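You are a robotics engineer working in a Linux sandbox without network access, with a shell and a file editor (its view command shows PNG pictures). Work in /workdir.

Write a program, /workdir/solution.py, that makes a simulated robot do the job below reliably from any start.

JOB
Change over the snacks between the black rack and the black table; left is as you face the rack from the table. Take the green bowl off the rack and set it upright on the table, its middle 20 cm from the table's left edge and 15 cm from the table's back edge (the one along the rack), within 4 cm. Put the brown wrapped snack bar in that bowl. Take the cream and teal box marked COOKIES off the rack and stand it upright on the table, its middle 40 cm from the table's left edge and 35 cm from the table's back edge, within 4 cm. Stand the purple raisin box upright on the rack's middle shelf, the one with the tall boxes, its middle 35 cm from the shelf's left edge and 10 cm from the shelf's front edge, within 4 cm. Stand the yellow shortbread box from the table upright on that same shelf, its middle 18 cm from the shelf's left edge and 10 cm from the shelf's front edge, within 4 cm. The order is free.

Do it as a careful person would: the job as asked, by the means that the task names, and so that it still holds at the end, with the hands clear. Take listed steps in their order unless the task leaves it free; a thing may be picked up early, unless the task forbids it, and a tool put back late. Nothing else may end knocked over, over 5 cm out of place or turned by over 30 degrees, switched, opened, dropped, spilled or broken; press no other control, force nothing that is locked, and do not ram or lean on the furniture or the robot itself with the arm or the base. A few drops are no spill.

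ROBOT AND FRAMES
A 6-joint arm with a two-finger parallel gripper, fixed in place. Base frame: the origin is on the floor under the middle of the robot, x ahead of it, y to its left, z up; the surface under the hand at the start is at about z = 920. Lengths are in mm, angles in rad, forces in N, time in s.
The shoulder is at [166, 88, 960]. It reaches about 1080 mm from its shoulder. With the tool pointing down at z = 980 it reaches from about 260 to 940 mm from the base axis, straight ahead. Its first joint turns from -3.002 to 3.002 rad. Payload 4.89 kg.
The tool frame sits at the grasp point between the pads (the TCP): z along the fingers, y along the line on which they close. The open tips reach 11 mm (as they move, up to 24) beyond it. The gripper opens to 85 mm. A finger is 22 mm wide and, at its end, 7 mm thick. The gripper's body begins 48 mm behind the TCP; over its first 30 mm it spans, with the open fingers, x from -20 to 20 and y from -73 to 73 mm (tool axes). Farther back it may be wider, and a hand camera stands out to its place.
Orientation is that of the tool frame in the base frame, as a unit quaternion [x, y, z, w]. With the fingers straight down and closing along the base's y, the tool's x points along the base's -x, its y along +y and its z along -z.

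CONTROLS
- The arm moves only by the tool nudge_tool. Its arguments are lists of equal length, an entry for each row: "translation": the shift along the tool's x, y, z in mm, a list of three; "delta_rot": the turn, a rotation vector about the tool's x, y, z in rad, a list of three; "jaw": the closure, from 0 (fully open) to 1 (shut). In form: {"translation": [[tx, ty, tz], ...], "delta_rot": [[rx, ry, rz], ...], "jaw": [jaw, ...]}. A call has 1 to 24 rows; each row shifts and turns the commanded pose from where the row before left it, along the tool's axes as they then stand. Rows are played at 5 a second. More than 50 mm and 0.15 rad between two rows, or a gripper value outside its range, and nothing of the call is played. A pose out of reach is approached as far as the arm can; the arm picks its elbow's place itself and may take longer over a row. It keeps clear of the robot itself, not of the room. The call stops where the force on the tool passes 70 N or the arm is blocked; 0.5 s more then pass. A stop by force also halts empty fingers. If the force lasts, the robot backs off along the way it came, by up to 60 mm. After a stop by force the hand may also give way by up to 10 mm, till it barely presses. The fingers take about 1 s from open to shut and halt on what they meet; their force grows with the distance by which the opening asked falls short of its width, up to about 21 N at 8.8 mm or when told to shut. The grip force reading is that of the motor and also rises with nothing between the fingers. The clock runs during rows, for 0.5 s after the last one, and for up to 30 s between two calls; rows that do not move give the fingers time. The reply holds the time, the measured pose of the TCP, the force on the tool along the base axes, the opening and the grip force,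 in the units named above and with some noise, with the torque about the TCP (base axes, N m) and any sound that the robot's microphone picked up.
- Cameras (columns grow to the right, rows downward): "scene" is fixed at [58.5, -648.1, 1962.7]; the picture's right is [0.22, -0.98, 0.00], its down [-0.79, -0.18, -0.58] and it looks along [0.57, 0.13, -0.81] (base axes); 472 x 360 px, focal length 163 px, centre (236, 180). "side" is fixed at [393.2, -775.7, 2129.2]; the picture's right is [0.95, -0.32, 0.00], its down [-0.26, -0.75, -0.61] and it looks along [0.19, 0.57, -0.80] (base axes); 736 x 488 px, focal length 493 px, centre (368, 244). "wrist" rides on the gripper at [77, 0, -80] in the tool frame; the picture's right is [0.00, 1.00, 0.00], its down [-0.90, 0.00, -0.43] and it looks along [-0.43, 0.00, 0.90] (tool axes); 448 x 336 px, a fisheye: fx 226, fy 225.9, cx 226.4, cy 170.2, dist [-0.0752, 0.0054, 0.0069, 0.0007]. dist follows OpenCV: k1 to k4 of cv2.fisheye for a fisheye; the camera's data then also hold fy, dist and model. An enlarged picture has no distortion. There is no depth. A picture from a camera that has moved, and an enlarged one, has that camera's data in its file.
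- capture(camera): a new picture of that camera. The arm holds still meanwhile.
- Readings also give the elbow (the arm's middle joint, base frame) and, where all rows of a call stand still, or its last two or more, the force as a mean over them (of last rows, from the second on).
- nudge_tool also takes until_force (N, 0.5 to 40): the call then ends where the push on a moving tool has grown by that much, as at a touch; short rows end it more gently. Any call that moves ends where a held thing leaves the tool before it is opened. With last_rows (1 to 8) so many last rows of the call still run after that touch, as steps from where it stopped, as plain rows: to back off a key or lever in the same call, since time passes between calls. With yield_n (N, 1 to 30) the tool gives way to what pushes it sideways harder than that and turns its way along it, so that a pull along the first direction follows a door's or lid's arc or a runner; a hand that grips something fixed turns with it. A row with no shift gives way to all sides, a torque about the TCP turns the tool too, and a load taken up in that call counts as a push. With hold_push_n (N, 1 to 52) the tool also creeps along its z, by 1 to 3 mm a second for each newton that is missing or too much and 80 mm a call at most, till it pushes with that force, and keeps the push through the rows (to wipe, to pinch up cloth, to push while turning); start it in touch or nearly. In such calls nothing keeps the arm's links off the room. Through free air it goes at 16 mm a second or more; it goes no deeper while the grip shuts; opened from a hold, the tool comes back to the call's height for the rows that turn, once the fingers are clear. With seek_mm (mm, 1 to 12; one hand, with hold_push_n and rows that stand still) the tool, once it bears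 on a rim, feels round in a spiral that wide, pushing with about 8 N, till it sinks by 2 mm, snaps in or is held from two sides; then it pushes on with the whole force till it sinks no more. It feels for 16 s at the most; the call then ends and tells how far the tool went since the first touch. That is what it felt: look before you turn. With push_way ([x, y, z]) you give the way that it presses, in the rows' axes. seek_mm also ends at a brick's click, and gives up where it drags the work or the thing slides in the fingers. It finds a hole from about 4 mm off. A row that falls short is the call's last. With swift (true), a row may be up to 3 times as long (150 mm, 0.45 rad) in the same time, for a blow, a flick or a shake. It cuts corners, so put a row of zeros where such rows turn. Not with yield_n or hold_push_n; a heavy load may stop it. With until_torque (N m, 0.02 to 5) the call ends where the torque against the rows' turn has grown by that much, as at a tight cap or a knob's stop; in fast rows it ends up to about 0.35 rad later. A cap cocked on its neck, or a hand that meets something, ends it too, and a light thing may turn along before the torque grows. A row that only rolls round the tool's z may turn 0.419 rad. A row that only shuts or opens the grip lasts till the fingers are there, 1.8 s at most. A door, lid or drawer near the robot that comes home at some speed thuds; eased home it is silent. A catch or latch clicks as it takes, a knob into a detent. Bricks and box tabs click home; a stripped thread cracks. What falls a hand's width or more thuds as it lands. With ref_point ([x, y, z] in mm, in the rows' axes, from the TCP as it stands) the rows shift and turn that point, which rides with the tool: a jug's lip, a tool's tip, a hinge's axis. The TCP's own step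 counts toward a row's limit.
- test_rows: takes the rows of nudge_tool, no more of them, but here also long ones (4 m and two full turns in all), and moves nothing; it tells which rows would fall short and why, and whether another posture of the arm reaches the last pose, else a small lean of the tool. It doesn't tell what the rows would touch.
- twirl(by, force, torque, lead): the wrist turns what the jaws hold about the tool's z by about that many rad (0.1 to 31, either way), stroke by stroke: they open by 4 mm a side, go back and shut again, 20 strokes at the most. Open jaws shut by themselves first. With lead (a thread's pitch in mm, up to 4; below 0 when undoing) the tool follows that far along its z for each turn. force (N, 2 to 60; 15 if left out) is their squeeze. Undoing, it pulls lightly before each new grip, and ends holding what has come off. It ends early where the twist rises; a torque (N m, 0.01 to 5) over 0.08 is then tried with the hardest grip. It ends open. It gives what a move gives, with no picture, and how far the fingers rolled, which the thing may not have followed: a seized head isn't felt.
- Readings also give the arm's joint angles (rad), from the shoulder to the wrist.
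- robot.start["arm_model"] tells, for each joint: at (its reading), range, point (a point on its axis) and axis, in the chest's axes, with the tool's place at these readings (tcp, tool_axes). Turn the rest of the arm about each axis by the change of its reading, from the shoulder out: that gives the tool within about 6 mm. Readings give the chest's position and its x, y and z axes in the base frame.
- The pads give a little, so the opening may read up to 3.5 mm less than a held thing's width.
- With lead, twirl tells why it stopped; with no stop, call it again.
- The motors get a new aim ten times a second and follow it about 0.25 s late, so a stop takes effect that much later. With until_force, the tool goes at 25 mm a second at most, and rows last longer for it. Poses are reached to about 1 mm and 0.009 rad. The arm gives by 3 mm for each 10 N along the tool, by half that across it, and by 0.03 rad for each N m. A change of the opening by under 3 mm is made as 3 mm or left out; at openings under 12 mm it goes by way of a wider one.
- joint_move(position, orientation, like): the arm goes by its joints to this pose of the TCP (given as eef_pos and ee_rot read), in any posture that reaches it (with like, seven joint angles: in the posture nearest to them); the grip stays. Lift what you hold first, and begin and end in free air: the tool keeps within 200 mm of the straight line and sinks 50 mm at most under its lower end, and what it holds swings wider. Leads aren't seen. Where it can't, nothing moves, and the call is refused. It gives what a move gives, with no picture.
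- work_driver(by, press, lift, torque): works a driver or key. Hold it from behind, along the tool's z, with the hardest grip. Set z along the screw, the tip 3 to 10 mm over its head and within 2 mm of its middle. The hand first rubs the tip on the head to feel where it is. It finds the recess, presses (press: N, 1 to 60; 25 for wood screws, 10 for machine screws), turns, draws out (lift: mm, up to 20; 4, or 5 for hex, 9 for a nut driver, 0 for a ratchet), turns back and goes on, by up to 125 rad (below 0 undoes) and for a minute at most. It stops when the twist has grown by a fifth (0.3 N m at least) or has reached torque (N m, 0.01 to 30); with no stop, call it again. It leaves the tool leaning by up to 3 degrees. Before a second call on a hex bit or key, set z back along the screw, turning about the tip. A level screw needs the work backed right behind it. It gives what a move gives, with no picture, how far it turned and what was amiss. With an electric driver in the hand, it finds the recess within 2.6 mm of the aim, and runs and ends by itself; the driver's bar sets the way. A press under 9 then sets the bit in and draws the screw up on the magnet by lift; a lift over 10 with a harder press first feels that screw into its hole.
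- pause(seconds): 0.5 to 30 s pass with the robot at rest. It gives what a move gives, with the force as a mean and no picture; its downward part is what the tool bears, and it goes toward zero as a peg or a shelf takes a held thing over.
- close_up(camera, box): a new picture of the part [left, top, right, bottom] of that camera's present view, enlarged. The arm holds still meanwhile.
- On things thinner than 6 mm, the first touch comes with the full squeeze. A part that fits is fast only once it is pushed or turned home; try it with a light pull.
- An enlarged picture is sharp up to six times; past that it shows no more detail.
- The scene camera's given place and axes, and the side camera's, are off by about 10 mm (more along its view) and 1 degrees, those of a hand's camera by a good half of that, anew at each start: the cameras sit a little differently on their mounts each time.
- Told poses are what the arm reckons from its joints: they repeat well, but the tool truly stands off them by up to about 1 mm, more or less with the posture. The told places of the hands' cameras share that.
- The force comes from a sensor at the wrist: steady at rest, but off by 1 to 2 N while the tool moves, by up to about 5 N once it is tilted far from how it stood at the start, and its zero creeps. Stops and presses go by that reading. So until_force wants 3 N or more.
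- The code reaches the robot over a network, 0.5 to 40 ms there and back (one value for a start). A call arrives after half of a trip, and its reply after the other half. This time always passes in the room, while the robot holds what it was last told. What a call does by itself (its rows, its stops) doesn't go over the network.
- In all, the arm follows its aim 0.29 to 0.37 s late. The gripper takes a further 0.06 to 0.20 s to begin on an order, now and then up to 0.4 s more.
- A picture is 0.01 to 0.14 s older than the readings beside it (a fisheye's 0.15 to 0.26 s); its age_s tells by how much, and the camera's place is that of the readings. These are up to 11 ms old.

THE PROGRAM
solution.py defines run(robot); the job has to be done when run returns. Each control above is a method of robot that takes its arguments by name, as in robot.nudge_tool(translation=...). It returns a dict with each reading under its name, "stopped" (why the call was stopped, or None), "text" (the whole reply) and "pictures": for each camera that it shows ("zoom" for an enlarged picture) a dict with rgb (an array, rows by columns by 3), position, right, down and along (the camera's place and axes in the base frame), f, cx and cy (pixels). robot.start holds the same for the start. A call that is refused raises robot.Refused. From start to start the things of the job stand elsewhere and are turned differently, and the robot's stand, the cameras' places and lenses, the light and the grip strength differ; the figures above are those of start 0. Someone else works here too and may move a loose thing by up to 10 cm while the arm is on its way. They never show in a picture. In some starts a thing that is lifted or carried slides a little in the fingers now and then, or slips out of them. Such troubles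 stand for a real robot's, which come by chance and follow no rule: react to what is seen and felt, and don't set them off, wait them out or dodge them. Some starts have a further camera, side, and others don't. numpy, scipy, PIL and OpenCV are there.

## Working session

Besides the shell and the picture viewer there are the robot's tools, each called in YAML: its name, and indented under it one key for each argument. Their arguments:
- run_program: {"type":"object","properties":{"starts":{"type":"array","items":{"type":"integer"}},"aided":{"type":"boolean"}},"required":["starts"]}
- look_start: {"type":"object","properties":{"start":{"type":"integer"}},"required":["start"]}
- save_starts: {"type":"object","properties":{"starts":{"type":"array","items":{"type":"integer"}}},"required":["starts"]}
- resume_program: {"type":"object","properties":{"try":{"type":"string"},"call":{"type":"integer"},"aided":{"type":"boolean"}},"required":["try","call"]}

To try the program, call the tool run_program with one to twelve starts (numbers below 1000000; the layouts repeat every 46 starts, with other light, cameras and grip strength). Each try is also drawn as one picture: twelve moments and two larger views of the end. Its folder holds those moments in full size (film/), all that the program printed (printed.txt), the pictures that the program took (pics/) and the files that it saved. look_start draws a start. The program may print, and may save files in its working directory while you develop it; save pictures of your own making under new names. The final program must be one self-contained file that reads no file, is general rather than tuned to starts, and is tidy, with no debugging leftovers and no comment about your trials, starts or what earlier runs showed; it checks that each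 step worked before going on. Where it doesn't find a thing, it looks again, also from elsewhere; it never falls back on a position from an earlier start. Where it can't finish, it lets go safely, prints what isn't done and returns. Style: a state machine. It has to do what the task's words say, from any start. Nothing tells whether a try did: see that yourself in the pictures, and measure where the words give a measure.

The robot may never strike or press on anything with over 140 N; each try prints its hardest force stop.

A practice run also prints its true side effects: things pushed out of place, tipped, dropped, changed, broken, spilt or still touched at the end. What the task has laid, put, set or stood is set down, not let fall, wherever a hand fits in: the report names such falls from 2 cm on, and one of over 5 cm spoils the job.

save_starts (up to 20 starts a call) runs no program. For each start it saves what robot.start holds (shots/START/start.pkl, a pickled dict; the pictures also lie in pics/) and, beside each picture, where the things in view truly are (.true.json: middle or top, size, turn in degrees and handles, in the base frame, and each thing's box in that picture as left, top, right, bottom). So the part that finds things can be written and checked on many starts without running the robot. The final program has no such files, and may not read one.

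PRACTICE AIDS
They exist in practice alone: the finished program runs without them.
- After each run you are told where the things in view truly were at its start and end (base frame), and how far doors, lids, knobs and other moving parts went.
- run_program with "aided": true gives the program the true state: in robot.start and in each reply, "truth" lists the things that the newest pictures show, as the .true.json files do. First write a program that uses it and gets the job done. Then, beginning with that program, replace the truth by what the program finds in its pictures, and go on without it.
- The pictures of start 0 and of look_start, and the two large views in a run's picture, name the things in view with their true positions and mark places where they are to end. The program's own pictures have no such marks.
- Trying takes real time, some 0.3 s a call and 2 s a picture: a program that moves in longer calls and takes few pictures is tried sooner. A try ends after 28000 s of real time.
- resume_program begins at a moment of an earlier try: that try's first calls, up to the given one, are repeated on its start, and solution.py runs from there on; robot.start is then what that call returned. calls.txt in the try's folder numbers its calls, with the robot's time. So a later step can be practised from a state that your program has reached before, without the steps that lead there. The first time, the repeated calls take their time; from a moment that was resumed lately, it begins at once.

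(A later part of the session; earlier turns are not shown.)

```bash
cd /workdir && ls && wc -l src/*.py && cat p7a.txt | tail -20
```

```text
__pycache__
b1.py
b2.py
b3.py
b4.py
b5.py
c1.py
cal0.py
camlib.py
cmp.py
cols.npy
d1.py
dev_tail.py
dev_truth_eyes.py
dx0_0.npy
dx0_1.npy
e1.py
e10.py
e11.py
e12.py
e13.py
e2.py
e3.py
e7.py
e8.py
e9.py
ed.py
ex_base.py
exp_base.py
f1.py
f2.py
f3.py
f4.py
f5.py
g1.py
hv.py
ih.pkl
ih.py
ih10.py
ih2.py
ih3.py
ih4.py
ih5.py
ih6.py
ih7.py
ih8.py
ih9.py
ihc0.pkl
ihc1.pkl
k1.py
kin0.py
lay.py
m1.py
m2.py
m3.py
mk.sh
mk_aided.sh
mont.py
mounts.pkl
o1.py
o1.txt
o2.txt
offl.py
p1.py
p1a.txt
p1a_old.txt
p1b.sh
p1b.txt
p1b_old.txt
p2.py
p3.py
p4.py
p5.py
p6.py
p6.sh
p6a.txt
p6b.txt
p7.py
p7a.txt
p8.py
peek.py
peek2.py
pics
pr.pkl
pr.py
pr2.py
pr3.pkl
pr3.py
pr4.py
probe_tail.py
r1.py
r2.py
r3.py
r4.py
r5.py
r6.py
room0.py
runs
s1.py
sc.py
shots
showlog.py
sl.py
solution.py
src
src_ctx3
src_ctx4
src_ctx5
src_ctx6
src_ctx7
start0
t1.py
t2.pkl
t2.py
t2s.py
t3.py
t4.py
t5.py
t6.py
t7.py
t8.py
t9.pkl
t9.py
tab.py
tab2.py
v
v1.py
vf.pkl
vf.py
vf2.pkl
vf2.py
vf3.py
vf4.py
vf5.pkl
vf5.py
vh.py
vs.py
vs0.pkl
vs1.pkl
x1.py
x2.py
x3.py
x4.py
    26 src/00_head.py
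   283 src/10_arm.py
   170 src/15_room.py
   233 src/20_motion.py
   352 src/30_plan.py
   153 src/40_eyes.py
    83 src/42_fit.py
   107 src/44_find.py
   137 src/46_sight.py
   400 src/50_job.py
  1944 total
35: rai [-330. -340.] (array([ 276., -269.]), 5)  [gre 31 d52] [coo 53 sk-24 d15 D50] [sho 33 sk-8 d30 h52 D40] <rai moved> [rai 21 sk-16 d24 h52 D50] [sna 14 d75] 8s
35: coo [-330. -340.] (array([547., 224.]), -87)  [gre 31 d52] <coo moved> [sho 33 sk-8 d30 h52 D40] [rai 22 sk-16 d27 h52 D50] [sna 14 d75] STUCK ['cookie box'] 24s
35: gre [-330. -340.] (array([195., 148.]), -75)  <gre moved> [gre 20 d62] [coo 53 sk-24 d15 D50] [sho 33 sk-8 d30 h52 D40] [rai 22 sk-16 d27 h52 D50] [sna 14 d75] 8s
35: sna [-330. -340.] (array([ 510., -178.]), 8)  [gre 31 d52] [coo 53 sk-24 d15 D50] [sho 33 sk-8 d30 h52 D40] [rai 22 sk-16 d27 h52 D50] <sna moved> [sna 9 d90] 8s
36: sho [-270. -500.] (array([ 592., -347.]), 89)  [gre 22 d59] [cooPINCH 123 sk-55 d12 h10 D79] [coo 31 d15 D50] <sho moved> [sho 31 d30 h52 D40] [rai 10 d15 h52 D50] [sna 55 sk20 d65] 8s
36: rai [-270. -500.] (array([ 255., -385.]), 68)  [gre 22 d59] [cooPINCH 123 sk-55 d12 h10 D79] [coo 31 d15 D50] [sho 31 d30 h52 D40] <rai moved> [rai 13 d21 h52 D50] [sna 55 sk20 d65] 9s
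36: coo [-270. -500.] (array([460., 202.]), -59)  [gre 22 d59] <coo moved> [cooPINCH 140 sk-57 d18 h10 D79] [coo 31 d15 D50] [sho 31 d30 h52 D40] [rai 10 d15 h52 D50] [sna 55 sk20 d65] 13s
36: gre [-270. -500.] (array([148., 194.]), -53)  <gre moved> [gre 29 d52] [cooPINCH 122 sk-55 d12 h10 D79] [coo 31 d15 D50] [sho 31 d30 h52 D40] [rai 10 d15 h52 D50] [sna 55 sk20 d65] 9s
36: sna [-270. -500.] (array([ 669., -102.]), -37)  [gre 22 d59] [cooPINCH 123 sk-55 d12 h10 D79] [coo 31 d15 D50] [sho 31 d30 h52 D40] [rai 10 d15 h52 D50] <sna moved> [sna 64 sk20 d55] 9s
37: sho [-187. -458.] (array([ 587., -267.]), -4)  [gre 20 d62] [coo 62 sk24 d27 D50] <sho moved> [rai 15 d27 h52 D40] [sna 33 sk10 d65] [shoPARK 36 d65 D20] [sho 39 d50 h52 D20] 22s
37: rai [-187. -458.] (array([ 210., -315.]), -18)  [gre 20 d62] [coo 62 sk24 d27 D50] [sho 48 d55 h40 D20] <rai moved> [rai 22 d24 h52 D50] [sna 33 sk10 d65] 13s
37: coo [-187. -458.] (array([523., 221.]), -31)  [gre 20 d62] <coo moved> [cooPINCH 120 sk55 d22 h10 D40] [coo 31 d15 D50] [rai 15 d27 h52 D40] [sna 33 sk10 d65] [shoPARK 38 d65 D20] [sho 38 sk8 d30 h52 D40] 29s
37: gre [-187. -458.] (array([218., 156.]), 15)  <gre moved> [gre 21 d62] [coo 62 sk24 d27 D50] [sho 48 d55 h40 D20] [rai 15 d27 h52 D40] [sna 33 sk10 d65] 17s
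37: sna [-187. -458.] (array([396., -32.]), -7)  [gre 20 d62] [coo 62 sk24 d27 D50] [sho 48 d55 h40 D20] [rai 15 d27 h52 D40] <sna moved> [sna 10 d90] 14s
38: sho [-287. -357.] (array([ 475., -268.]), -88)  [gre 33 d48] [coo 30 d15 D50] <sho moved> [rai 10 d15 h52 D50] [sna 15 d75] [shoPARK 49 sk-8 d75 D20] [sho 42 d50 h52 D20] 33s
38: rai [-287. -357.] (array([ 311., -294.]), 83)  [gre 33 d48] [coo 30 d15 D50] [sho 31 d30 h52 D40] <rai moved> [rai 19 sk-8 d15 h52 D50] [sna 15 d75] 7s
38: coo [-287. -357.] (array([538., 179.]), 76)  [gre 33 d48] <coo moved> [coo 33 sk-8 d15 D50] [sho 31 d30 h52 D40] [rai 10 d15 h52 D50] [sna 15 d75] 7s
38: gre [-287. -357.] (array([220., 204.]), 35)  <gre moved> [gre 28 d52] [coo 30 d15 D50] [sho 31 d30 h52 D40] [rai 10 d15 h52 D50] [sna 15 d75] 6s
38: sna [-287. -357.] (array([608., -99.]), 83)  [gre 33 d48] [coo 30 d15 D50] [sho 31 d30 h52 D40] [rai 10 d15 h52 D50] <sna moved> [sna 21 d55] 6s
39: sho [-288. -408.] (array([ 600., -237.]), -78)  [gre 20 d62] [cooPINCH 70 sk-35 d15 h10 D79] [coo 31 d15 D50] <sho moved> [rai 11 d24 h52 D40] [sna 7 d90] [shoPARK 71 sk-24 d65 D20] [sho 42 d50 h52 D20] 34s
```

```bash
cd /workdir && cat src/50_job.py
```

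```text
# ----------------------------------------------------------------------------
# The job
# ----------------------------------------------------------------------------
class Job:
    """A state machine: each state is a method that returns the next one."""
    GOAL_TOLERANCE, MAY_BE_MOVED, POOR_PLAN = 27.0, 100.0, 50.0
    TRIES_EACH, MOST_TROUBLES = 8, 25
    # Drawn-in postures from which the hand camera looks round without coming near any furniture.
    LOOKOUTS = np.array([(0.2, -0.66, 1.45, 1.5, 1.85, -2.45), (-0.7, -0.66, 1.45, 1.6, 1.95, -2.45),
                         (-0.75, -0.66, 1.45, 1.5, 2.25, -2.45)])
    # For each top, the points to look at in a search, and from how far.
    SWEEPS = {TABLE_Z: ([(250, -480, TABLE_Z), (550, -300, TABLE_Z), (300, -180, TABLE_Z)], 480),
              SHELF_Z: ([(230, 190, SHELF_Z + 30), (470, 170, SHELF_Z + 50), (370, 200, SHELF_Z + 40)], 380)}

    def __init__(self, robot):
        self.robot, self.things, self.driver = robot, job_things(), Driver(robot)
        self.arm, self.planner = self.driver.arm, Planner(self.driver, self.things)
        self.eyes, self.bowl, self.bar = Eyes(self.driver, self.things), self.things[0], self.things[-1]
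        self.tries, self.parked, self.alarms = Counter(), Counter(), Counter()
        self.troubles, self.room_found, self.checked = 0, False, set()
        self.thing = self.plan = self.hold = self.place = None

    def run(self):
        state = self.find_room
        while state is not None:
            try:
                state = state()
            except Exception as trouble:
                print(f"{state.__name__}: {trouble}")
                self.troubles += 1
                state = self.recover if self.troubles < self.MOST_TROUBLES else \
                    self.give_up if self.troubles == self.MOST_TROUBLES else self.finish

    # States ------------------------------------------------------------------
    def find_room(self):
        """Draws the arm in, looks round and finds the table; each new attempt tips the camera further."""
        self.driver.gauge_grip()
        space, q = Space(self.arm, [], FULL_OPENING), self.driver.joints
        for posture in [[max(q[0], -0.8), *FOLDED[1:5], q[5]], *self.LOOKOUTS - vec(0, 0, 0, 0.15, 0, 0) * self.troubles]:
            self.travel(space.by_joints(self.driver.joints, posture), space)
            self.eyes.snap()
        self.room_found = self.eyes.find_room()
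        if not self.room_found:
            raise Trouble("the table is not to be made out")
        return self.survey

    def survey(self):
        """Looks over the table and the shelf for the things."""
        self.sweep(TABLE_Z, least_gap=45)
        self.room_found = self.eyes.tune()
        if not self.room_found:
            raise Trouble("the table is not where it seemed to be")
        views = {TABLE_Z: self.eyes.first_views[:], SHELF_Z: self.sweep(SHELF_Z)}
        for thing in self.things:
            thing.pose, sure = self.eyes.search(thing, views[thing.top], places_on(thing.top, 13))
            thing.doubt = 0.0 if sure else 25.0
        return self.choose

    def choose(self):
        """Picks the next thing to move and plans how; only if none can go to its goal is one put aside."""
        self.update()
        for make_room in (False, True):
            for thing in self.things:
                if not self.is_waiting(thing) or (thing is self.bar and self.is_waiting(self.bowl) and not make_room):
                    continue
                self.update(thing, self.bowl if thing is self.bar else thing)
                self.plan = self.plan_for(thing, make_room) if self.is_waiting(thing) else None
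                if self.plan is not None:
                    self.thing = thing
                    self.tries[thing] += 1
                    return self.approach
        return self.inspect

    def approach(self):
        """Takes the open hand to just before the thing, and looks whether it is still there."""
        thing, path = self.thing, self.plan.path
        space = self.planner.space(thing.open_to)
        self.checked.clear()
        self.driver.set_opening(thing.open_to)
        self.travel(path, space)
        if self.eyes.follow(thing, self.eyes.snap()) is thing.pose or self.alarms[thing] >= 2:
            return self.swing_round if self.plan.grip is None else self.take
        print(f"The {thing.name} is not where it was.")
        before, thing.doubt = thing.pose, self.MAY_BE_MOVED
        near = Space(self.arm, [thing.whereabouts()], thing.open_to).gaps(path) < 24
        self.travel(path[max(np.argmax(near) - 2, 0):][::-1], space)
        self.driver.set_opening(FULL_OPENING)
        self.update(thing)
        self.alarms[thing] += thing.pose is not None and thing.strayed(before) < 10
        return self.choose

    def swing_round(self):
        """Turns a box with a stroke of the shut fingers."""
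        stroke, line = self.plan.stroke, self.driver.line
        self.thing.doubt = 40.0
        self.driver.set_opening(0)
        if not line(stroke.tool, 5, until_force=6):
            line(stroke.tool.shifted(stroke.pull), 4, until_force=8)
            line(self.driver.tool.towards(stroke.tool, 0.15), 5)
        line(self.driver.tool.shifted(stroke.before.p - stroke.tool.p), 8)
        self.driver.set_opening(FULL_OPENING)
        return self.choose

    def take(self):
        """Closes in and grips."""
        thing, grip = self.thing, self.plan.grip
        thing.doubt = 30.0
        if self.driver.line(grip.tool, 5, until_force=6):
            raise Trouble(f"the hand met something on its way to the {thing.name}")
        if thing.grip_force is None:
            self.driver.set_opening(0)
        else:
            self.driver.squeeze(thing.width - thing.pad_give, thing.grip_force)
        if not self.is_holding(thing):
            raise Trouble(f"the fingers did not close on the {thing.name}")
        self.hold = grip.hold
        return self.lift

    def lift(self):
        raised = self.planner.lift_off(self.thing, self.driver.tool, self.hold, self.plan.low)
        if raised is not None:
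            self.check(self.driver.line(raised, 6))
        self.has_shifted()
        return self.carry

    def carry(self):
        """Takes the held thing to just over its place, with a look at it before the last stretch and after it."""
        thing, plan, joints = self.thing, self.plan, self.driver.joints
        unswung = Pose(np.zeros(3), plan.grip.hold.R @ self.hold.R.T) * self.hold
        for hold in [self.hold] if self.hangs_steeply() else [unswung, self.hold]:
            places = self.planner.places(thing, hold, plan.poses, plan.pose_cost, joints, plan.low, self.hold)
            if len(places):
                break
        for i in [i for i in (0, 3, 12, 40) if i < len(places)]:
            path = self.planner.carry_route(thing, self.hold, joints, places[i], plan.low)
            if path is not None:
                self.place = places[i]
                far = np.flatnonzero(np.linalg.norm(self.arm.forward(path).p - self.place.above.p, axis=1) > 200)
                for leg in [path[:far[-1] + 1], path[far[-1]:]] if plan.watched and len(far) > 8 else [path]:
                    self.travel(leg, self.planner.carrying(thing, self.hold), 0.7)
                    if self.has_shifted():
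                        return self.carry
                self.check_bowl()
                return self.roll_upright if np.linalg.norm(self.place.touch.p - self.place.tool.p) > 22 else self.set_down
        raise Trouble(f"there is no way to carry the {thing.name}")

    def roll_upright(self):
        """Stands a box that has swung down in the fingers on its lowest edge, and rolls it back over that edge."""
        place, driver, shares = self.place, self.driver, np.linspace(0, 1, 13)[1:, None]
        driver.line(place.touch.shifted(-UP * 8), 4, until_force=4)
        self.check()
        turns = rotation(shares * rotvec(place.pose.R @ (place.touch * self.hold).R.T))
        arc = place.edge + turns @ (place.touch.p - place.edge) + (1 - shares) * (driver.tool.p - place.touch.p)
        driver.play(Pose(arc + shares * UP * 12, np.tile(place.tool.R, (len(arc), 1, 1))), until_force=15)
        self.hold = place.tool.inverse() * place.pose
        return self.set_down

    def set_down(self):
        """Lowers the thing until it touches; a touch that comes early has to come twice, with the thing standing flat."""
        touched_at = -np.inf
        for height, step in ((20, 5), (-14, 1.8), (-14, 1.8), (-40, 1.8), (-70, 1.8)):
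            stopped = self.driver.line(self.place.tool.shifted(UP * height), step, until_force=4)
            self.check()
            if stopped:
                height = self.driver.tool.p[2] - self.place.tool.p[2]
                if height < 7:
                    return self.release
                if abs(height - touched_at) < 2.5:
                    self.check_bowl()
                    self.has_shifted()
                    tipped = self.place.pose.R @ (self.driver.tool * self.hold).R.T
                    return self.lift if Pose(np.zeros(3), tipped).tilt > rad(12) else self.release
                touched_at = height
        raise Trouble(f"the {self.thing.name} did not touch down")

    def release(self):
        thing, place = self.thing, self.place
        self.driver.set_opening(thing.release_to, rows=4)
        self.let_go(doubt=12.0)
        thing.fallen = not thing.upright
        self.check(self.driver.line(self.driver.tool.shifted(place.after.p - place.tool.p), 10))
        self.driver.set_opening(FULL_OPENING)
        return self.choose

    def recover(self):
        """Goes on with a thing that is still in the hand; else draws the hand back to look anew."""
        thing = self.thing
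        if not self.room_found:
            return self.find_room if self.troubles < 3 else self.finish
        if self.hold is not None and self.is_holding(thing):
            self.plan.troubles += 1
            if self.plan.troubles > 1:
                self.divert(thing.top if self.plan.low or self.plan.troubles > 3 else TABLE_Z)
            return self.lift if self.plan.troubles < 6 else self.give_up
        if self.hold is not None:
            self.let_go(self.MAY_BE_MOVED)
            thing.fallen = True
        self.draw_back()
        return self.choose

    def inspect(self):
        """Looks at all that has not been seen since the last move; what is not right is taken up again."""
        seen = len(self.checked)
        self.update(*self.things)
        return self.choose if len(self.checked) > seen else self.finish

    def give_up(self):
        """Lowers a held thing on to whatever is under it and lets go."""
        if self.hold is not None:
            if self.is_holding(self.thing) and not self.driver.line(self.driver.tool.shifted(-UP * 500), 3, until_force=5):
                return self.finish
            self.let_go(self.MAY_BE_MOVED)
            self.draw_back()
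        return self.finish

    def finish(self):
        undone = [thing.name for thing in self.things if not self.is_done(thing)]
        print("Not done: " + ", ".join(undone) if undone else "All done.")

    # What the states know ----------------------------------------------------
    def is_done(self, thing):
        if thing.pose is None or thing.doubt:
            return False
        if thing is self.bar:
            return self.bowl.contains(thing.pose)
        offset = thing.pose.p - UP * thing.size[2] / 2 - thing.goal
        return thing.upright and np.hypot(*offset[:2]) < self.GOAL_TOLERANCE and abs(offset[2]) < 15

    def is_waiting(self, thing):
        """A thing that has slipped from the fingers is set down anew even if it landed on its goal."""
        if thing.pose is None or self.tries[thing] >= self.TRIES_EACH:
            return False
        return thing.fallen or not self.is_done(thing)

    def is_holding(self, thing):
        return self.driver.grip > 3 and max(thing.width - 9, 1.5) < self.driver.opening < thing.width + 7

    def hangs_steeply(self):
        """Whether the held thing has swung down too far to be rolled back over its lowest edge."""
        return np.linalg.norm(rotvec(self.hold.R @ self.plan.grip.hold.R.T)) > rad(46)

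    def check(self, stopped=None):
        if self.hold is not None and not self.is_holding(self.thing):
            raise Trouble(f"the {self.thing.name} has left the fingers")
        if stopped:
            raise Trouble(stopped)

    def check_bowl(self):
        """Looks whether the bowl is still under the bar; if it is not, the bar goes back on the table for now."""
        bowl, bar = self.bowl, self.bar
        if self.thing is bar and bowl.contains(self.place.pose) and self.alarms[bar, bowl] < 2:
            pose = self.eyes.follow(bowl, self.eyes.snap(), [bar.block(self.driver.tool * self.hold)])
            if pose is not bowl.pose:
                bowl.pose, bowl.doubt = pose or bowl.pose, 15.0 if pose else self.MAY_BE_MOVED
                self.alarms[bar, bowl] += 1
                self.divert(TABLE_Z)
                raise Trouble("the bowl is not where it was")

    def has_shifted(self):
        """Looks whether a held box has slid or swung in the fingers, and notes how it now hangs."""
        if not self.plan.watched:
            return False
        hold = self.eyes.in_hand(self.thing, self.plan.grip.hold, self.hold)
        self.check()
        if hold is self.hold:
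            return False
        print(f"The {self.thing.name} has shifted in the fingers.")
        self.hold = hold
        self.plan.watched -= 1
        return True

    def divert(self, top):
        """Changes the plan: the held thing is to be put aside on a top."""
        self.plan.poses, self.plan.pose_cost = self.planner.parking_poses(self.thing, top, self.hangs_steeply())

    def plan_for(self, thing, make_room):
        """A good transfer to the goal; failing that, one to a place from which the thing is easier to take."""
        if thing is self.bar and self.bowl.pose is None:
            return None
        plan, is_box = self.planner.transfer(thing, *self.planner.goal_poses(thing)), isinstance(thing, Box)
        if plan and (plan.cost < self.POOR_PLAN or not is_box or thing.on_shelf or self.parked[thing]):
            return plan
        if self.is_done(thing) or self.parked[thing] >= 4:
            return plan
        if not make_room and not (is_box and thing.on_shelf):
            return None
        parking = self.planner.parking_poses(thing, thing.top)
        detour = self.planner.transfer(thing, *parking)
        if not detour and is_box and thing.on_shelf and thing.upright:
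            detour = self.planner.transfer(thing, *parking, pinch=True) or self.planner.stroke(thing)
        self.parked[thing] += bool(detour)
        return detour or plan

    # Moving ------------------------------------------------------------------
    def travel(self, path, space, pace=1.0):
        self.check(self.driver.follow(path, pace * np.interp(space.gaps(path), [10, 50], [0.35, 0.95])))

    def let_go(self, doubt):
        """Notes that the thing is out of the hand, somewhere near where it was held."""
        thing = self.thing
        thing.pose, thing.doubt, self.hold = thing.resting(self.driver.tool * self.hold), doubt, None

    def draw_back(self):
        """Opens the hand and takes it away from the thing that it was at."""
        if self.thing is not None:
            self.driver.set_opening(self.thing.open_to, rows=3)
            way_out = self.planner.way_out(self.thing)
            if way_out is not None:
                self.driver.line(way_out, 5, until_force=10)
        self.driver.set_opening(FULL_OPENING)

    # Looking -----------------------------------------------------------------
    def look_at(self, target, distance, hidden=(), least_gap=28, unlike=2, side=None):
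        """Takes a picture of a point from the best viewpoint that differs from those of the last pictures."""
        space = self.planner.space(self.driver.opening)
        views = self.planner.viewpoints(target, distance, space, hidden, least_gap, self.eyes.last_views[-unlike:], side)
        for i in [i for i in (0, 10, 50) if i < len(views)]:
            path = space.route(self.driver.joints, views.q[i], max(least_gap - 5, 24))
            if path is not None:
                self.travel(path, space)
                break
        return self.eyes.snap()

    def sweep(self, top, least_gap=28):
        spots, distance = self.SWEEPS[top]
        return [self.look_at(vec(*spot), distance, least_gap=least_gap) for spot in spots]

    def update(self, *wanted):
        """Looks at the wanted things and at all whose places are in doubt, unless that has just been done."""
        while True:
            due = [thing for thing in self.things if thing not in self.checked
                   and (thing in wanted or thing.pose is None or thing.doubt)]
            if not due:
                return
            thing = max(due, key=lambda thing: thing.doubt)
            if thing is self.bar and self.bowl not in self.checked and self.bowl.contains(thing.pose):
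                thing = self.bowl
            self.locate(thing)
            self.checked.add(thing)

    def locate(self, thing):
        """Looks closely where a thing should be and, failing that, searches its own top and then the other."""
        own = thing.top
        for top, lenient in ((None, False), (own, False), (TABLE_Z + SHELF_Z - own, False), (own, True)):
            if top is not None:
                thing.pose, thing.top = None, top
                thing.pose, thing.doubt = self.eyes.search(thing, self.sweep(top), places_on(top, 13))[0], 25.0
            if thing.pose is not None and self.look_closely(thing, lenient):
                return
        thing.pose, thing.top = None, own

    def look_closely(self, thing, lenient):
        """Fixes a thing's pose from two near views; tells whether it was there.

        If lenient, a doubtful fit will do once other views have given the same pose.
        """
        for attempt in range(3):
            aimed, distance = thing.pose.p, 300 + thing.doubt
            views = [self.look_at(aimed, distance, [thing], unlike=2 + 2 * (attempt > 0)) for _ in range(2)]
            pose, sure = self.eyes.search(thing, views, places_near(aimed, 190))
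            shift = np.linalg.norm(pose.p - aimed) if pose else np.inf
            if (sure and distance < 340 and shift < 110) or (lenient and attempt > 0 and shift < 6):
                thing.pose, thing.doubt = pose, 0.0
                self.note_the_rest(thing, views)
                if isinstance(thing, Box) and (thing.fallen or not thing.upright):
                    self.find_way_up(thing, views)
                return True
            if pose is None and attempt > 0:
                break
            thing.pose, thing.doubt = pose or thing.pose, 15.0 if sure else 35.0 if pose else self.MAY_BE_MOVED
        return False

    def find_way_up(self, box, views):
        """Tells the top of a fallen box from its bottom by its print, looking at either broad face if need be."""
        normal = box.pose.R[:, 1] * np.sign((self.arm.pivot + UP * 500 - box.pose.p) @ box.pose.R[:, 1])
        for side in (normal, -normal, normal, None):
            way_up = self.eyes.way_up(box, views)
            if way_up or side is None:
                break
            views = views + [self.look_at(box.pose.p, 280, [box], side=side)]
        if way_up < 0:
            box.pose = box.pose * Pose(np.zeros(3), rotation([0, np.pi, 0]))
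        box.fallen = True

    def note_the_rest(self, thing, views):
        """Takes from views of one thing what they show of the others."""
        if thing is self.bowl and self.eyes.finds_in(thing, self.bar, views):
            lie = about_z(self.bar.pose.yaw if self.bar.pose else 0)
            self.bar.pose, self.bar.doubt = Pose(thing.pose.p + UP * 12, lie), 0.0
            self.checked.add(self.bar)
        for other in self.things:
            if other is not thing and other not in self.checked and other.pose is not None and not other.doubt:
                if not (other is self.bar and self.is_done(other)) and self.eyes.misses(other, views):
                    other.doubt = self.MAY_BE_MOVED


def run(robot):
    Job(robot).run()
```

```bash
cd /workdir && cat src/00_head.py src/10_arm.py src/15_room.py
```

```text
"""Changes over the snacks between the rack and the table.

The hand camera finds the furniture and the things, a model of the arm plans every grip and path,
and a state machine (class Job) carries the steps out and checks each of them.

Lengths are in mm and angles in rad. Once the furniture is found, everything is reckoned in the room
frame: its origin is on the floor under the table's back left corner, x runs to the right along the
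back edge, y towards the rack and z up.
"""
from collections import Counter
from copy import copy
from functools import cached_property
from itertools import combinations
from types import SimpleNamespace

import cv2
import numpy as np
from scipy.ndimage import maximum_filter1d, uniform_filter1d
from scipy.optimize import least_squares
from scipy.sparse.csgraph import dijkstra
from scipy.spatial import ConvexHull
from scipy.spatial.distance import cdist
from scipy.spatial.transform import Rotation

FAR_ENOUGH = 60.0
JOINT_LEVERS = np.array([700.0, 650, 500, 300, 260, 110])


# ----------------------------------------------------------------------------
# Small geometry
# ----------------------------------------------------------------------------
UP = np.array([0.0, 0.0, 1.0])
rad = np.radians


def vec(*values):
    return np.array(values, float)


def unit(v):
    return v / (np.linalg.norm(v, axis=-1, keepdims=True) + 1e-12)


def wrap(angle, period=2 * np.pi):
    return (angle + period / 2) % period - period / 2


def heading(angle):
    angle = np.asarray(angle, float)
    return np.stack([np.cos(angle), np.sin(angle), 0 * angle], -1)


def rotation(rotvec):
    return Rotation.from_rotvec(rotvec).as_matrix()


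def rotvec(matrix):
    return Rotation.from_matrix(matrix).as_rotvec()


def about_z(angle):
    return rotation(np.multiply.outer(angle, UP))


def grid(*axes):
    """Every combination of the given values, one array for each axis."""
    return [a.ravel() for a in np.meshgrid(*[np.asarray(a, float) for a in axes], indexing="ij")]


def aim(azimuth, dip, roll):
    """Tool axes for fingers that point along an azimuth, dipped under the horizon.

    The camera hangs under the hand at roll 0 and rides on top of it at roll pi.
    """
    azimuth, dip, roll = np.broadcast_arrays(azimuth, dip, roll)
    ahead = heading(azimuth)
    z = ahead * np.cos(dip)[..., None] - UP * np.sin(dip)[..., None]
    under = -ahead * np.sin(dip)[..., None] - UP * np.cos(dip)[..., None]
    x = under * np.cos(roll)[..., None] + np.cross(z, under) * np.sin(roll)[..., None]
    return np.stack([x, np.cross(z, x), z], -1)


class Pose:
    """A place p and axes R; both may be stacks of them."""

    def __init__(self, p, R=np.eye(3)):
        self.p, self.R = np.asarray(p, float), np.asarray(R, float)

    def __mul__(self, other):
        return Pose(self.p + (self.R @ other.p[..., None])[..., 0], self.R @ other.R)

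    def __getitem__(self, index):
        return Pose(self.p[index], self.R[index])

    def inverse(self):
        back = np.swapaxes(self.R, -1, -2)
        return Pose(-(back @ self.p[..., None])[..., 0], back)

    def apply(self, points):
        return points @ np.swapaxes(self.R, -1, -2) + self.p[..., None, :]

    def shifted(self, offset):
        return Pose(self.p + offset, self.R)

    def backed(self, distance):
        return Pose(self.p - self.R[..., 2] * np.asarray(distance, float)[..., None], self.R)

    def towards(self, other, share):
        share = np.asarray(share, float)[..., None]
        turn = rotation(share * rotvec(other.R @ self.R.T))
        return Pose(self.p + share * (other.p - self.p), turn @ self.R)

    @property
    def yaw(self):
        return np.arctan2(self.R[..., 1, 0], self.R[..., 0, 0])

    @property
    def tilt(self):
        return np.arccos(np.clip(self.R[..., 2, 2], -1, 1))


class Block:
    """A box that the robot keeps out of."""

    def __init__(self, pose, size):
        self.pose, self.half = pose, np.asarray(size, float) / 2

    @staticmethod
    def spanning(*ranges):
        ranges = np.array(ranges, float)
        return Block(Pose(ranges.mean(1)), ranges[:, 1] - ranges[:, 0])

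    def beyond(self, local):
        return np.abs(local) - self.half

    def distance(self, points):
        out = self.beyond((points - self.pose.p) @ self.pose.R)
        deepest = np.maximum(np.maximum(out[..., 0], out[..., 1]), out[..., 2])
        np.maximum(out, 0, out=out)
        return np.sqrt(np.einsum("...i,...i", out, out)) + np.minimum(deepest, 0)

    def crosses(self, eye, points):
        """True for the points that the block hides from an eye."""
        start, way = (eye - self.pose.p) @ self.pose.R, (points - eye) @ self.pose.R + 1e-9
        one, other = (-self.half - start) / way, (self.half - start) / way
        enter, leave = np.minimum(one, other).max(-1), np.maximum(one, other).min(-1)
        return (enter < leave) & (enter > 0) & (enter < 1 - 4 / np.linalg.norm(way, axis=-1))


class Drum(Block):
    """An upright cylinder that the robot keeps out of."""

    def beyond(self, local):
        out = np.abs(local) - self.half
        out[..., 0], out[..., 1] = np.hypot(local[..., 0], local[..., 1]) - self.half[0], -1e3
        return out


# ----------------------------------------------------------------------------
# The arm: kinematics, and its shape as balls (x, y, z, radius)
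# ----------------------------------------------------------------------------
UPPER_ARM, FOREARM, SIDE_STEP, WRIST_LINK, HAND_LENGTH = 425.0, 392.0, 134.0, 100.0, 242.0
FULL_OPENING = 85.0
FOLDED = vec(0, -0.7, 1.65, 1.05, np.pi / 2, 0)
CAMERA_ON_HAND = Pose([77, 0, -80], np.array([[0, 1, 0], [-0.902, 0, -0.431], [-0.431, 0, 0.902]]).T)


def tip_reach(opening):
    """How far the finger tips stand beyond the TCP."""
    return np.interp(opening, [0, 20, 40, 60, 85], [24.5, 24.5, 23, 19.5, 11])


def hand_balls(opening):
    """The gripper with its camera in the tool frame."""
    tip, half = tip_reach(opening), opening / 2
    elbow = np.interp(opening, [0, 40, 85], [55, 59, 65])
    balls = [(0, 0, -112, 40), (0, 0, -132, 40), (0, 0, -158, 42), (0, 0, -185, 41), (0, 0, -212, 41),
             (-43, 0, -94, 20), (-43, 0, -112, 20), (82, 0, -100, 22), (55, 0, -112, 12), (0, 0, -86, 30)]
    for side in (-1, 1):
        balls += [(x, side * y, -58, 10) for x in (-10, 10) for y in (6, 18)]
        balls += [(x, side * (half + 4), tip - 4, 4) for x in (-7, 7)]
        balls += [(x, side * (half + 7), tip - z, 7) for x in (-4, 4) for z in (14, 26)]
        balls += [(0, side * (half + 12), tip - 44, 14), (0, side * (half + 19), tip - 54, 14),
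                  (0, side * (half + 19 + elbow) / 2, (tip - 54 - 88) / 2, 14), (0, side * elbow, -88, 14),
                  (0, side * 34, -76, 19)]
    return np.array(balls, float)


class Arm:
    def __init__(self, start):
        model = start["arm_model"]
        self.low, self.high = np.delete(np.array(model["range"], float), 2, axis=0).T
        self.pivot_on_base = vec(*start["chest position"]) + model["point"][0]
        self.stuck_at = []
        self.stand_in(Pose(np.zeros(3)))

    def stand_in(self, base):
        """From now on work in the frame in which the robot's base has this pose."""
        self.base = base
        self.pivot = base.apply(self.pivot_on_base[None])[0]
        self.own_blocks = [Block(base * Pose([-62, -178, 1120]), [62, 62, 660]),
                           Block(base * Pose([-55, -172, 1530]), [160, 160, 170]),
                           Block(base * Pose([20, -50, 500]), [300, 360, 620])]

    def links(self, q):
        q = np.atleast_2d(q)
        out, left = heading(q[:, 0] + self.base.yaw), heading(q[:, 0] + self.base.yaw + np.pi / 2)

        def leaning(angle):
            return out * np.sin(angle)[:, None] + UP * np.cos(angle)[:, None]

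        elbow = self.pivot + UPPER_ARM * leaning(q[:, 1])
        wrist = elbow + FOREARM * leaning(q[:, 1] + q[:, 2])
        pitch = q[:, 1] + q[:, 2] - q[:, 3]
        link = leaning(pitch + np.pi / 2)
        z = -leaning(pitch) * np.sin(q[:, 4:5]) + left * np.cos(q[:, 4:5])
        x = -link * np.cos(q[:, 5:]) - np.cross(z, link) * np.sin(q[:, 5:])
        tcp = wrist + SIDE_STEP * left + WRIST_LINK * link + HAND_LENGTH * z
        return left, elbow, wrist, link, Pose(tcp, np.stack([x, np.cross(z, x), z], -1))

    def forward(self, q):
        tool = self.links(q)[-1]
        return tool if np.ndim(q) == 2 else tool[0]

    def inverse(self, tool):
        """Joint angles for a stack of tool poses; rows of NaN where there are none."""
        p, R = np.reshape(tool.p, (-1, 3)), np.reshape(tool.R, (-1, 3, 3))
        x, z = R[..., 0], R[..., 2]
        centre = p - HAND_LENGTH * z - self.pivot
        with np.errstate(invalid="ignore", divide="ignore"):
            turn = np.arctan2(centre[:, 1], centre[:, 0]) - np.arcsin(SIDE_STEP / np.hypot(*centre.T[:2]))
            out, left = heading(turn), heading(turn + np.pi / 2)
            q5 = np.arccos(np.clip((z * left).sum(1), -1, 1))
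            pitch = np.arctan2(-(z * out).sum(1), -z[:, 2])
            link = out * np.cos(pitch)[:, None] - UP * np.sin(pitch)[:, None]
            wrist = centre - WRIST_LINK * link
            far, high = (wrist * out).sum(1), wrist[:, 2]
            q3 = np.arccos((far ** 2 + high ** 2 - UPPER_ARM ** 2 - FOREARM ** 2) / (2 * UPPER_ARM * FOREARM))
            q2 = np.arctan2(far, high) - np.arctan2(FOREARM * np.sin(q3), UPPER_ARM + FOREARM * np.cos(q3))
            middle = (self.low[3] + self.high[3]) / 2
            q4 = wrap(q2 + q3 - pitch - middle) + middle
            q6 = np.arctan2(-(x * np.cross(z, link)).sum(1), -(x * link).sum(1))
            q = np.stack([wrap(turn - self.base.yaw), q2, q3, q4, q5, q6], 1)
            q[~self.within_range(q)] = np.nan
        return q

    def within_range(self, q):
        """True where the joints are off their stops and the arm is neither singular nor folded on to itself."""
        inside = ((q > self.low + 0.04) & (q < self.high - 0.04)).all(1)
        wrist_out = (UPPER_ARM * np.sin(q[:, 1]) + FOREARM * np.sin(q[:, 1] + q[:, 2])
                     + WRIST_LINK * np.cos(q[:, 1] + q[:, 2] - q[:, 3]))
        return inside & (q[:, 2] > 0.14) & (q[:, 2] < 2.72) & (np.abs(np.sin(q[:, 4])) > 0.25) & (wrist_out > 90)

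    def clearance(self, q, opening, blocks, load=None, load_blocks=None):
        """The least gap between the robot (with the points of a load) and the blocks or itself."""
        q = np.atleast_2d(q)
        gaps = np.full(len(q), -np.inf)
        valid = np.flatnonzero(np.isfinite(q).all(1))
        for first in range(0, len(valid), 400):
            part = valid[first:first + 400]
            gaps[part] = self._clearance(q[part], opening, blocks, load, load_blocks)
        for posture in self.stuck_at:
            gaps = np.fmin(gaps, 0.1 * np.abs((q - posture) * JOINT_LEVERS).sum(1) - 10)
        return gaps

    def _clearance(self, q, opening, blocks, load, load_blocks):
        left, elbow, wrist, link, tool = self.links(q)
        shoulder = np.broadcast_to(self.pivot, elbow.shape)
        centre = tool.p - HAND_LENGTH * tool.R[..., 2]
        rods = [(shoulder + 138 * left, elbow + 138 * left, 48, 9), (elbow + 14 * left, elbow + 210 * left, 66, 5),
                (elbow + 7 * left, wrist + 7 * left, 43, 11), (wrist - 22 * left, wrist + 100 * left, 43, 5),
                (centre - 123 * link, centre - 30 * link, 43, 4), (centre - 26 * tool.R[..., 2], centre, 43, 2)]
        centres = [a[:, None] + np.linspace(0, 1, n)[:, None] * (b - a)[:, None] for a, b, _, n in rods]
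        radii = [np.full(n, float(radius)) for _, _, radius, n in rods]
        hand = hand_balls(opening)
        outer, outer_radii = tool.apply(hand[:, :3]), hand[:, 3]
        points, sizes = np.concatenate(centres + [outer], 1), np.concatenate(radii + [outer_radii])
        gap = least_gap(points, sizes, blocks + self.own_blocks)
        if TABLE in blocks:
            # The shoulder's cap keeps to its circle, so a smaller gap will do for it.
            gap = np.minimum(gap, 2.5 * (TABLE.distance(shoulder + 180 * left) - 60))
        if load is not None:
            carried = tool.apply(load)
            gap = np.minimum(gap, least_gap(carried, 0, (blocks if load_blocks is None else load_blocks)))
            outer, outer_radii = np.concatenate([outer, carried], 1), np.concatenate([outer_radii, 0 * load[:, 0]])
        own = [(shoulder - 160 * UP, shoulder, 70), (shoulder, shoulder + 150 * left, 65)] + [r[:3] for r in rods[:3]]
        for a, b, radius in own:
            gap = np.minimum(gap, (distance_to_rod(outer, a, b) - outer_radii).min(1) - radius)
        for a, b, radius in own[:3]:
            gap = np.minimum(gap, distance_to_rod(np.concatenate(centres[3:], 1), a, b).min(1) - 43 - radius + 10)
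        return gap


def least_gap(points, radii, blocks):
    """For each row of balls, the least gap to any block; gaps are told up to FAR_ENOUGH."""
    gap = np.full(len(points), FAR_ENOUGH)
    reach = np.max(radii) + FAR_ENOUGH
    low, high = points.min((0, 1)) - reach, points.max((0, 1)) + reach
    for block in blocks:
        extent = np.abs(block.pose.R) @ block.half
        if (block.pose.p + extent > low).all() and (block.pose.p - extent < high).all():
            gap = np.minimum(gap, (block.distance(points) - radii).min(1))
    return gap


def distance_to_rod(points, a, b):
    along, offset = (b - a)[:, None], points - a[:, None]
    share = np.clip((offset * along).sum(-1) / (along * along).sum(-1), 0, 1)
    return np.linalg.norm(offset - share[..., None] * along, axis=-1)


# ----------------------------------------------------------------------------
# The furniture, in the room frame, and the things of the job
# ----------------------------------------------------------------------------
TABLE_Z, TABLE_LENGTH, TABLE_DEPTH = 920.0, 1475.0, 829.0
SHELF_Z, SHELF_LEFT, SHELF_FRONT = 1265.0, -81.0, 39.0
POSTS, POST_Y = (-72.0, 778.0), 45.0

TABLE = Block.spanning((0, TABLE_LENGTH), (-TABLE_DEPTH, 0), (0, TABLE_Z))
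SHELF = Block.spanning((-90, 795), (34, 650), (1224, SHELF_Z))
RACK = [Block.spanning((-90, 795), (34, 650), (0, 957)), Block.spanning((-90, 795), (34, 650), (1538, 2300)),
        Block.spanning((300, 795), (10, 100), (1578, 1700))]
RACK += [Drum(Pose([x, POST_Y, 1150]), [42, 42, 2300]) for x in POSTS]
# Where the stock on the shelf and the gear on the table are kept.
STOCK = [Block.spanning((632, 700), (45, 245), (SHELF_Z, 1430)), Block.spanning((-20, 400), (465, 650), (SHELF_Z, 1490)),
         Block.spanning((400, 795), (350, 650), (SHELF_Z, 1490)), Block.spanning((0, 120), (-670, -390), (900, 955)),
         Block.spanning((790, TABLE_LENGTH), (-TABLE_DEPTH, -400), (TABLE_Z, 1000))]
FURNITURE = [TABLE, SHELF] + RACK + STOCK
# Where a thing that has not been seen yet may stand.
UNSEEN_ON_TABLE = Block.spanning((40, 760), (-560, 0), (TABLE_Z, TABLE_Z + 140))
UNSEEN_ON_SHELF = Block.spanning((60, 640), (30, 470), (SHELF_Z, SHELF_Z + 140))

# The two broad faces of the cookie, the shortbread and the raisin box, upright, from dark (0) to pale (9).
PRINTS = np.array([[list(map(int, face)) for face in row.split()] for row in """
    877787787879 420688888889   444432234444 354444444444   144455454441 988888888889
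    887777687878 654888888889   333332222333 588888888886   011111111110 666666665555
    978888888889 338889988899   211101001112 699999999997   375666677673 788899984432
    999888889999 677789821079   312112011112 699988899997   243444444442 789989984443
    978978989879 889889975699   455565444444 598888888996   110000112343 899989994433
    765766767767 889889999999   888988887777 588888888886   887667789789 888999984432
    866756767768 789888888889   999887789999 588777778885   987554567999 788888884432
    878878888878 788888788889   999766689999 466664545543   864445745888 688878873322
    232222222332 777777777788   988767788999 454451111111   875665454788 222255553111
    122220000233 777777777777   888778888888 454440000001   777777777667 000165563221
    """.strip().splitlines()], np.float32).swapaxes(0, 1)


def top_under(point):
    return SHELF_Z if point[2] > SHELF_Z and point[1] > SHELF_FRONT - 10 else TABLE_Z


class Thing:
    """A loose thing. Its axes: x along its length, y through its thickness, z up when it stands upright.

    Its hues are the logarithms of red over green and blue over green; pale tells how much white belongs to it.
    """
    attitudes, pad_give = [np.eye(3)], 0.3

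    def __init__(self, name, size, hues, pale, top, goal):
        self.name, self.size, self.hues, self.pale = name, vec(*size), np.array(hues), pale
        self.top, self.goal, self.width = top, goal and vec(*goal), size[1]
        self.pose, self.doubt, self.fallen = None, 0.0, False

    @property
    def pose(self):
        return self._pose

    @pose.setter
    def pose(self, pose):
        self._pose = pose
        if pose is not None:
            self.top = top_under(pose.p)

    def block(self, pose=None):
        return Block(pose or self.pose, self.size)

    def whereabouts(self):
        """A block that holds the thing, wherever it may be."""
        if self.pose is None:
            return UNSEEN_ON_SHELF if self.on_shelf else UNSEEN_ON_TABLE
        if self.doubt:
            return Block(Pose(self.pose.p, about_z(self.pose.yaw)), self.size + vec(2, 2, 0) * self.doubt)
        return self.block()

    def corners(self):
        return np.stack(grid(*np.outer(self.size, [-0.5, 0.5])), 1)

    def outline(self):
        """Points on the edges, in the thing's own frame."""
        points = np.stack(grid(*[np.linspace(-0.5, 0.5, int(side / 28) + 2) for side in self.size]), 1)
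        return points[(np.abs(points) > 0.49).sum(1) >= 2] * self.size

    @property
    def on_shelf(self):
        return self.top == SHELF_Z

    @property
    def upright(self):
        return self.pose.tilt < 0.2

    def strayed(self, before):
        """How far the thing's outline now lies from where it lay in an earlier pose."""
        return np.abs(self.block(before).distance(self.pose.apply(self.outline()))).max()

    def resting(self, pose):
        """The pose in which the thing comes to rest when it is let go in another."""
        k = np.argmax(np.abs(pose.R[2]))
        turn = np.cross(pose.R[:, k] * np.sign(pose.R[2, k]), UP)
        return Pose([*pose.p[:2], top_under(pose.p) + self.size[k] / 2],
                    rotation(unit(turn) * np.arcsin(np.linalg.norm(turn))) @ pose.R)

    def standing_at(self, places, yaws):
        return Pose(places + UP * self.size[2] / 2, about_z(yaws))


class Box(Thing):
    attitudes = [np.eye(3), rotation([np.pi / 2, 0, 0]), rotation([0, np.pi / 2, 0])]
    grip_force, pad_give, open_to, run_up = 13.0, 2.2, FULL_OPENING, 75.0

    def __init__(self, *details, prints):
        super().__init__(*details)
        self.prints = prints

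    @property
    def release_to(self):
        return self.width + 32


class Bar(Thing):
    grip_force, open_to, run_up, release_to = 10.0, 74.0, 70.0, 50.0

    def corners(self):
        """A pillow, widest at its seams."""
        return np.concatenate([super().corners() * [0.74, 0.7, 1], super().corners()[::2] * [1, 1, 0]])


class Bowl(Thing):
    PROFILE = np.array([(31, 0), (45, 9), (57, 23), (66, 38), (71, 49)], float)
    WALL_SLOPE = rad(62)
    grip_force, open_to, run_up, release_to = None, 38.0, 50.0, 34.0

    def __init__(self, *details):
        super().__init__(*details)
        self.width = 5.0

    def block(self, pose=None):
        return Drum(pose or self.pose, self.size)

    def strayed(self, before):
        return np.linalg.norm(self.pose.p - before.p)

    def contains(self, pose):
        if pose is None or self.pose is None:
            return False
        return np.hypot(*(pose.p - self.pose.p)[:2]) < 45 and abs(pose.p[2] - self.pose.p[2]) < 45

    def rings(self, count, profile):
        ring = heading(np.linspace(0, 2 * np.pi, count, endpoint=False))
        return np.concatenate([ring * r + UP * (z - self.size[2] / 2) for r, z in profile])

    def corners(self):
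        return self.rings(36, self.PROFILE)

    def outline(self):
        return self.rings(16, self.PROFILE[::2])


def on_shelf(from_left, from_front):
    return SHELF_LEFT + from_left, SHELF_FRONT + from_front, SHELF_Z


def job_things():
    """The things in the order in which they are best moved."""
    green, teal, yellow, purple, brown = (-0.38, -0.21), (-0.8, 0), (0.16, -0.7), (0.4, 0.33), (0.24, -0.27)
    return [Bowl("green bowl", (142, 142, 49), [green], 0.25, SHELF_Z, (200, -150, TABLE_Z)),
            Box("cookie box", (162, 37, 124), [teal], 1.0, SHELF_Z, (400, -350, TABLE_Z), prints=PRINTS[:2]),
            Box("shortbread box", (150, 45, 75), [yellow], 0.4, TABLE_Z, on_shelf(180, 100), prints=PRINTS[2:4]),
            Box("raisin box", (98, 36, 135), [purple], 0.4, TABLE_Z, on_shelf(350, 100), prints=PRINTS[4:]),
            Bar("snack bar", (125, 34, 21), [brown], 0.3, TABLE_Z, None)]
```

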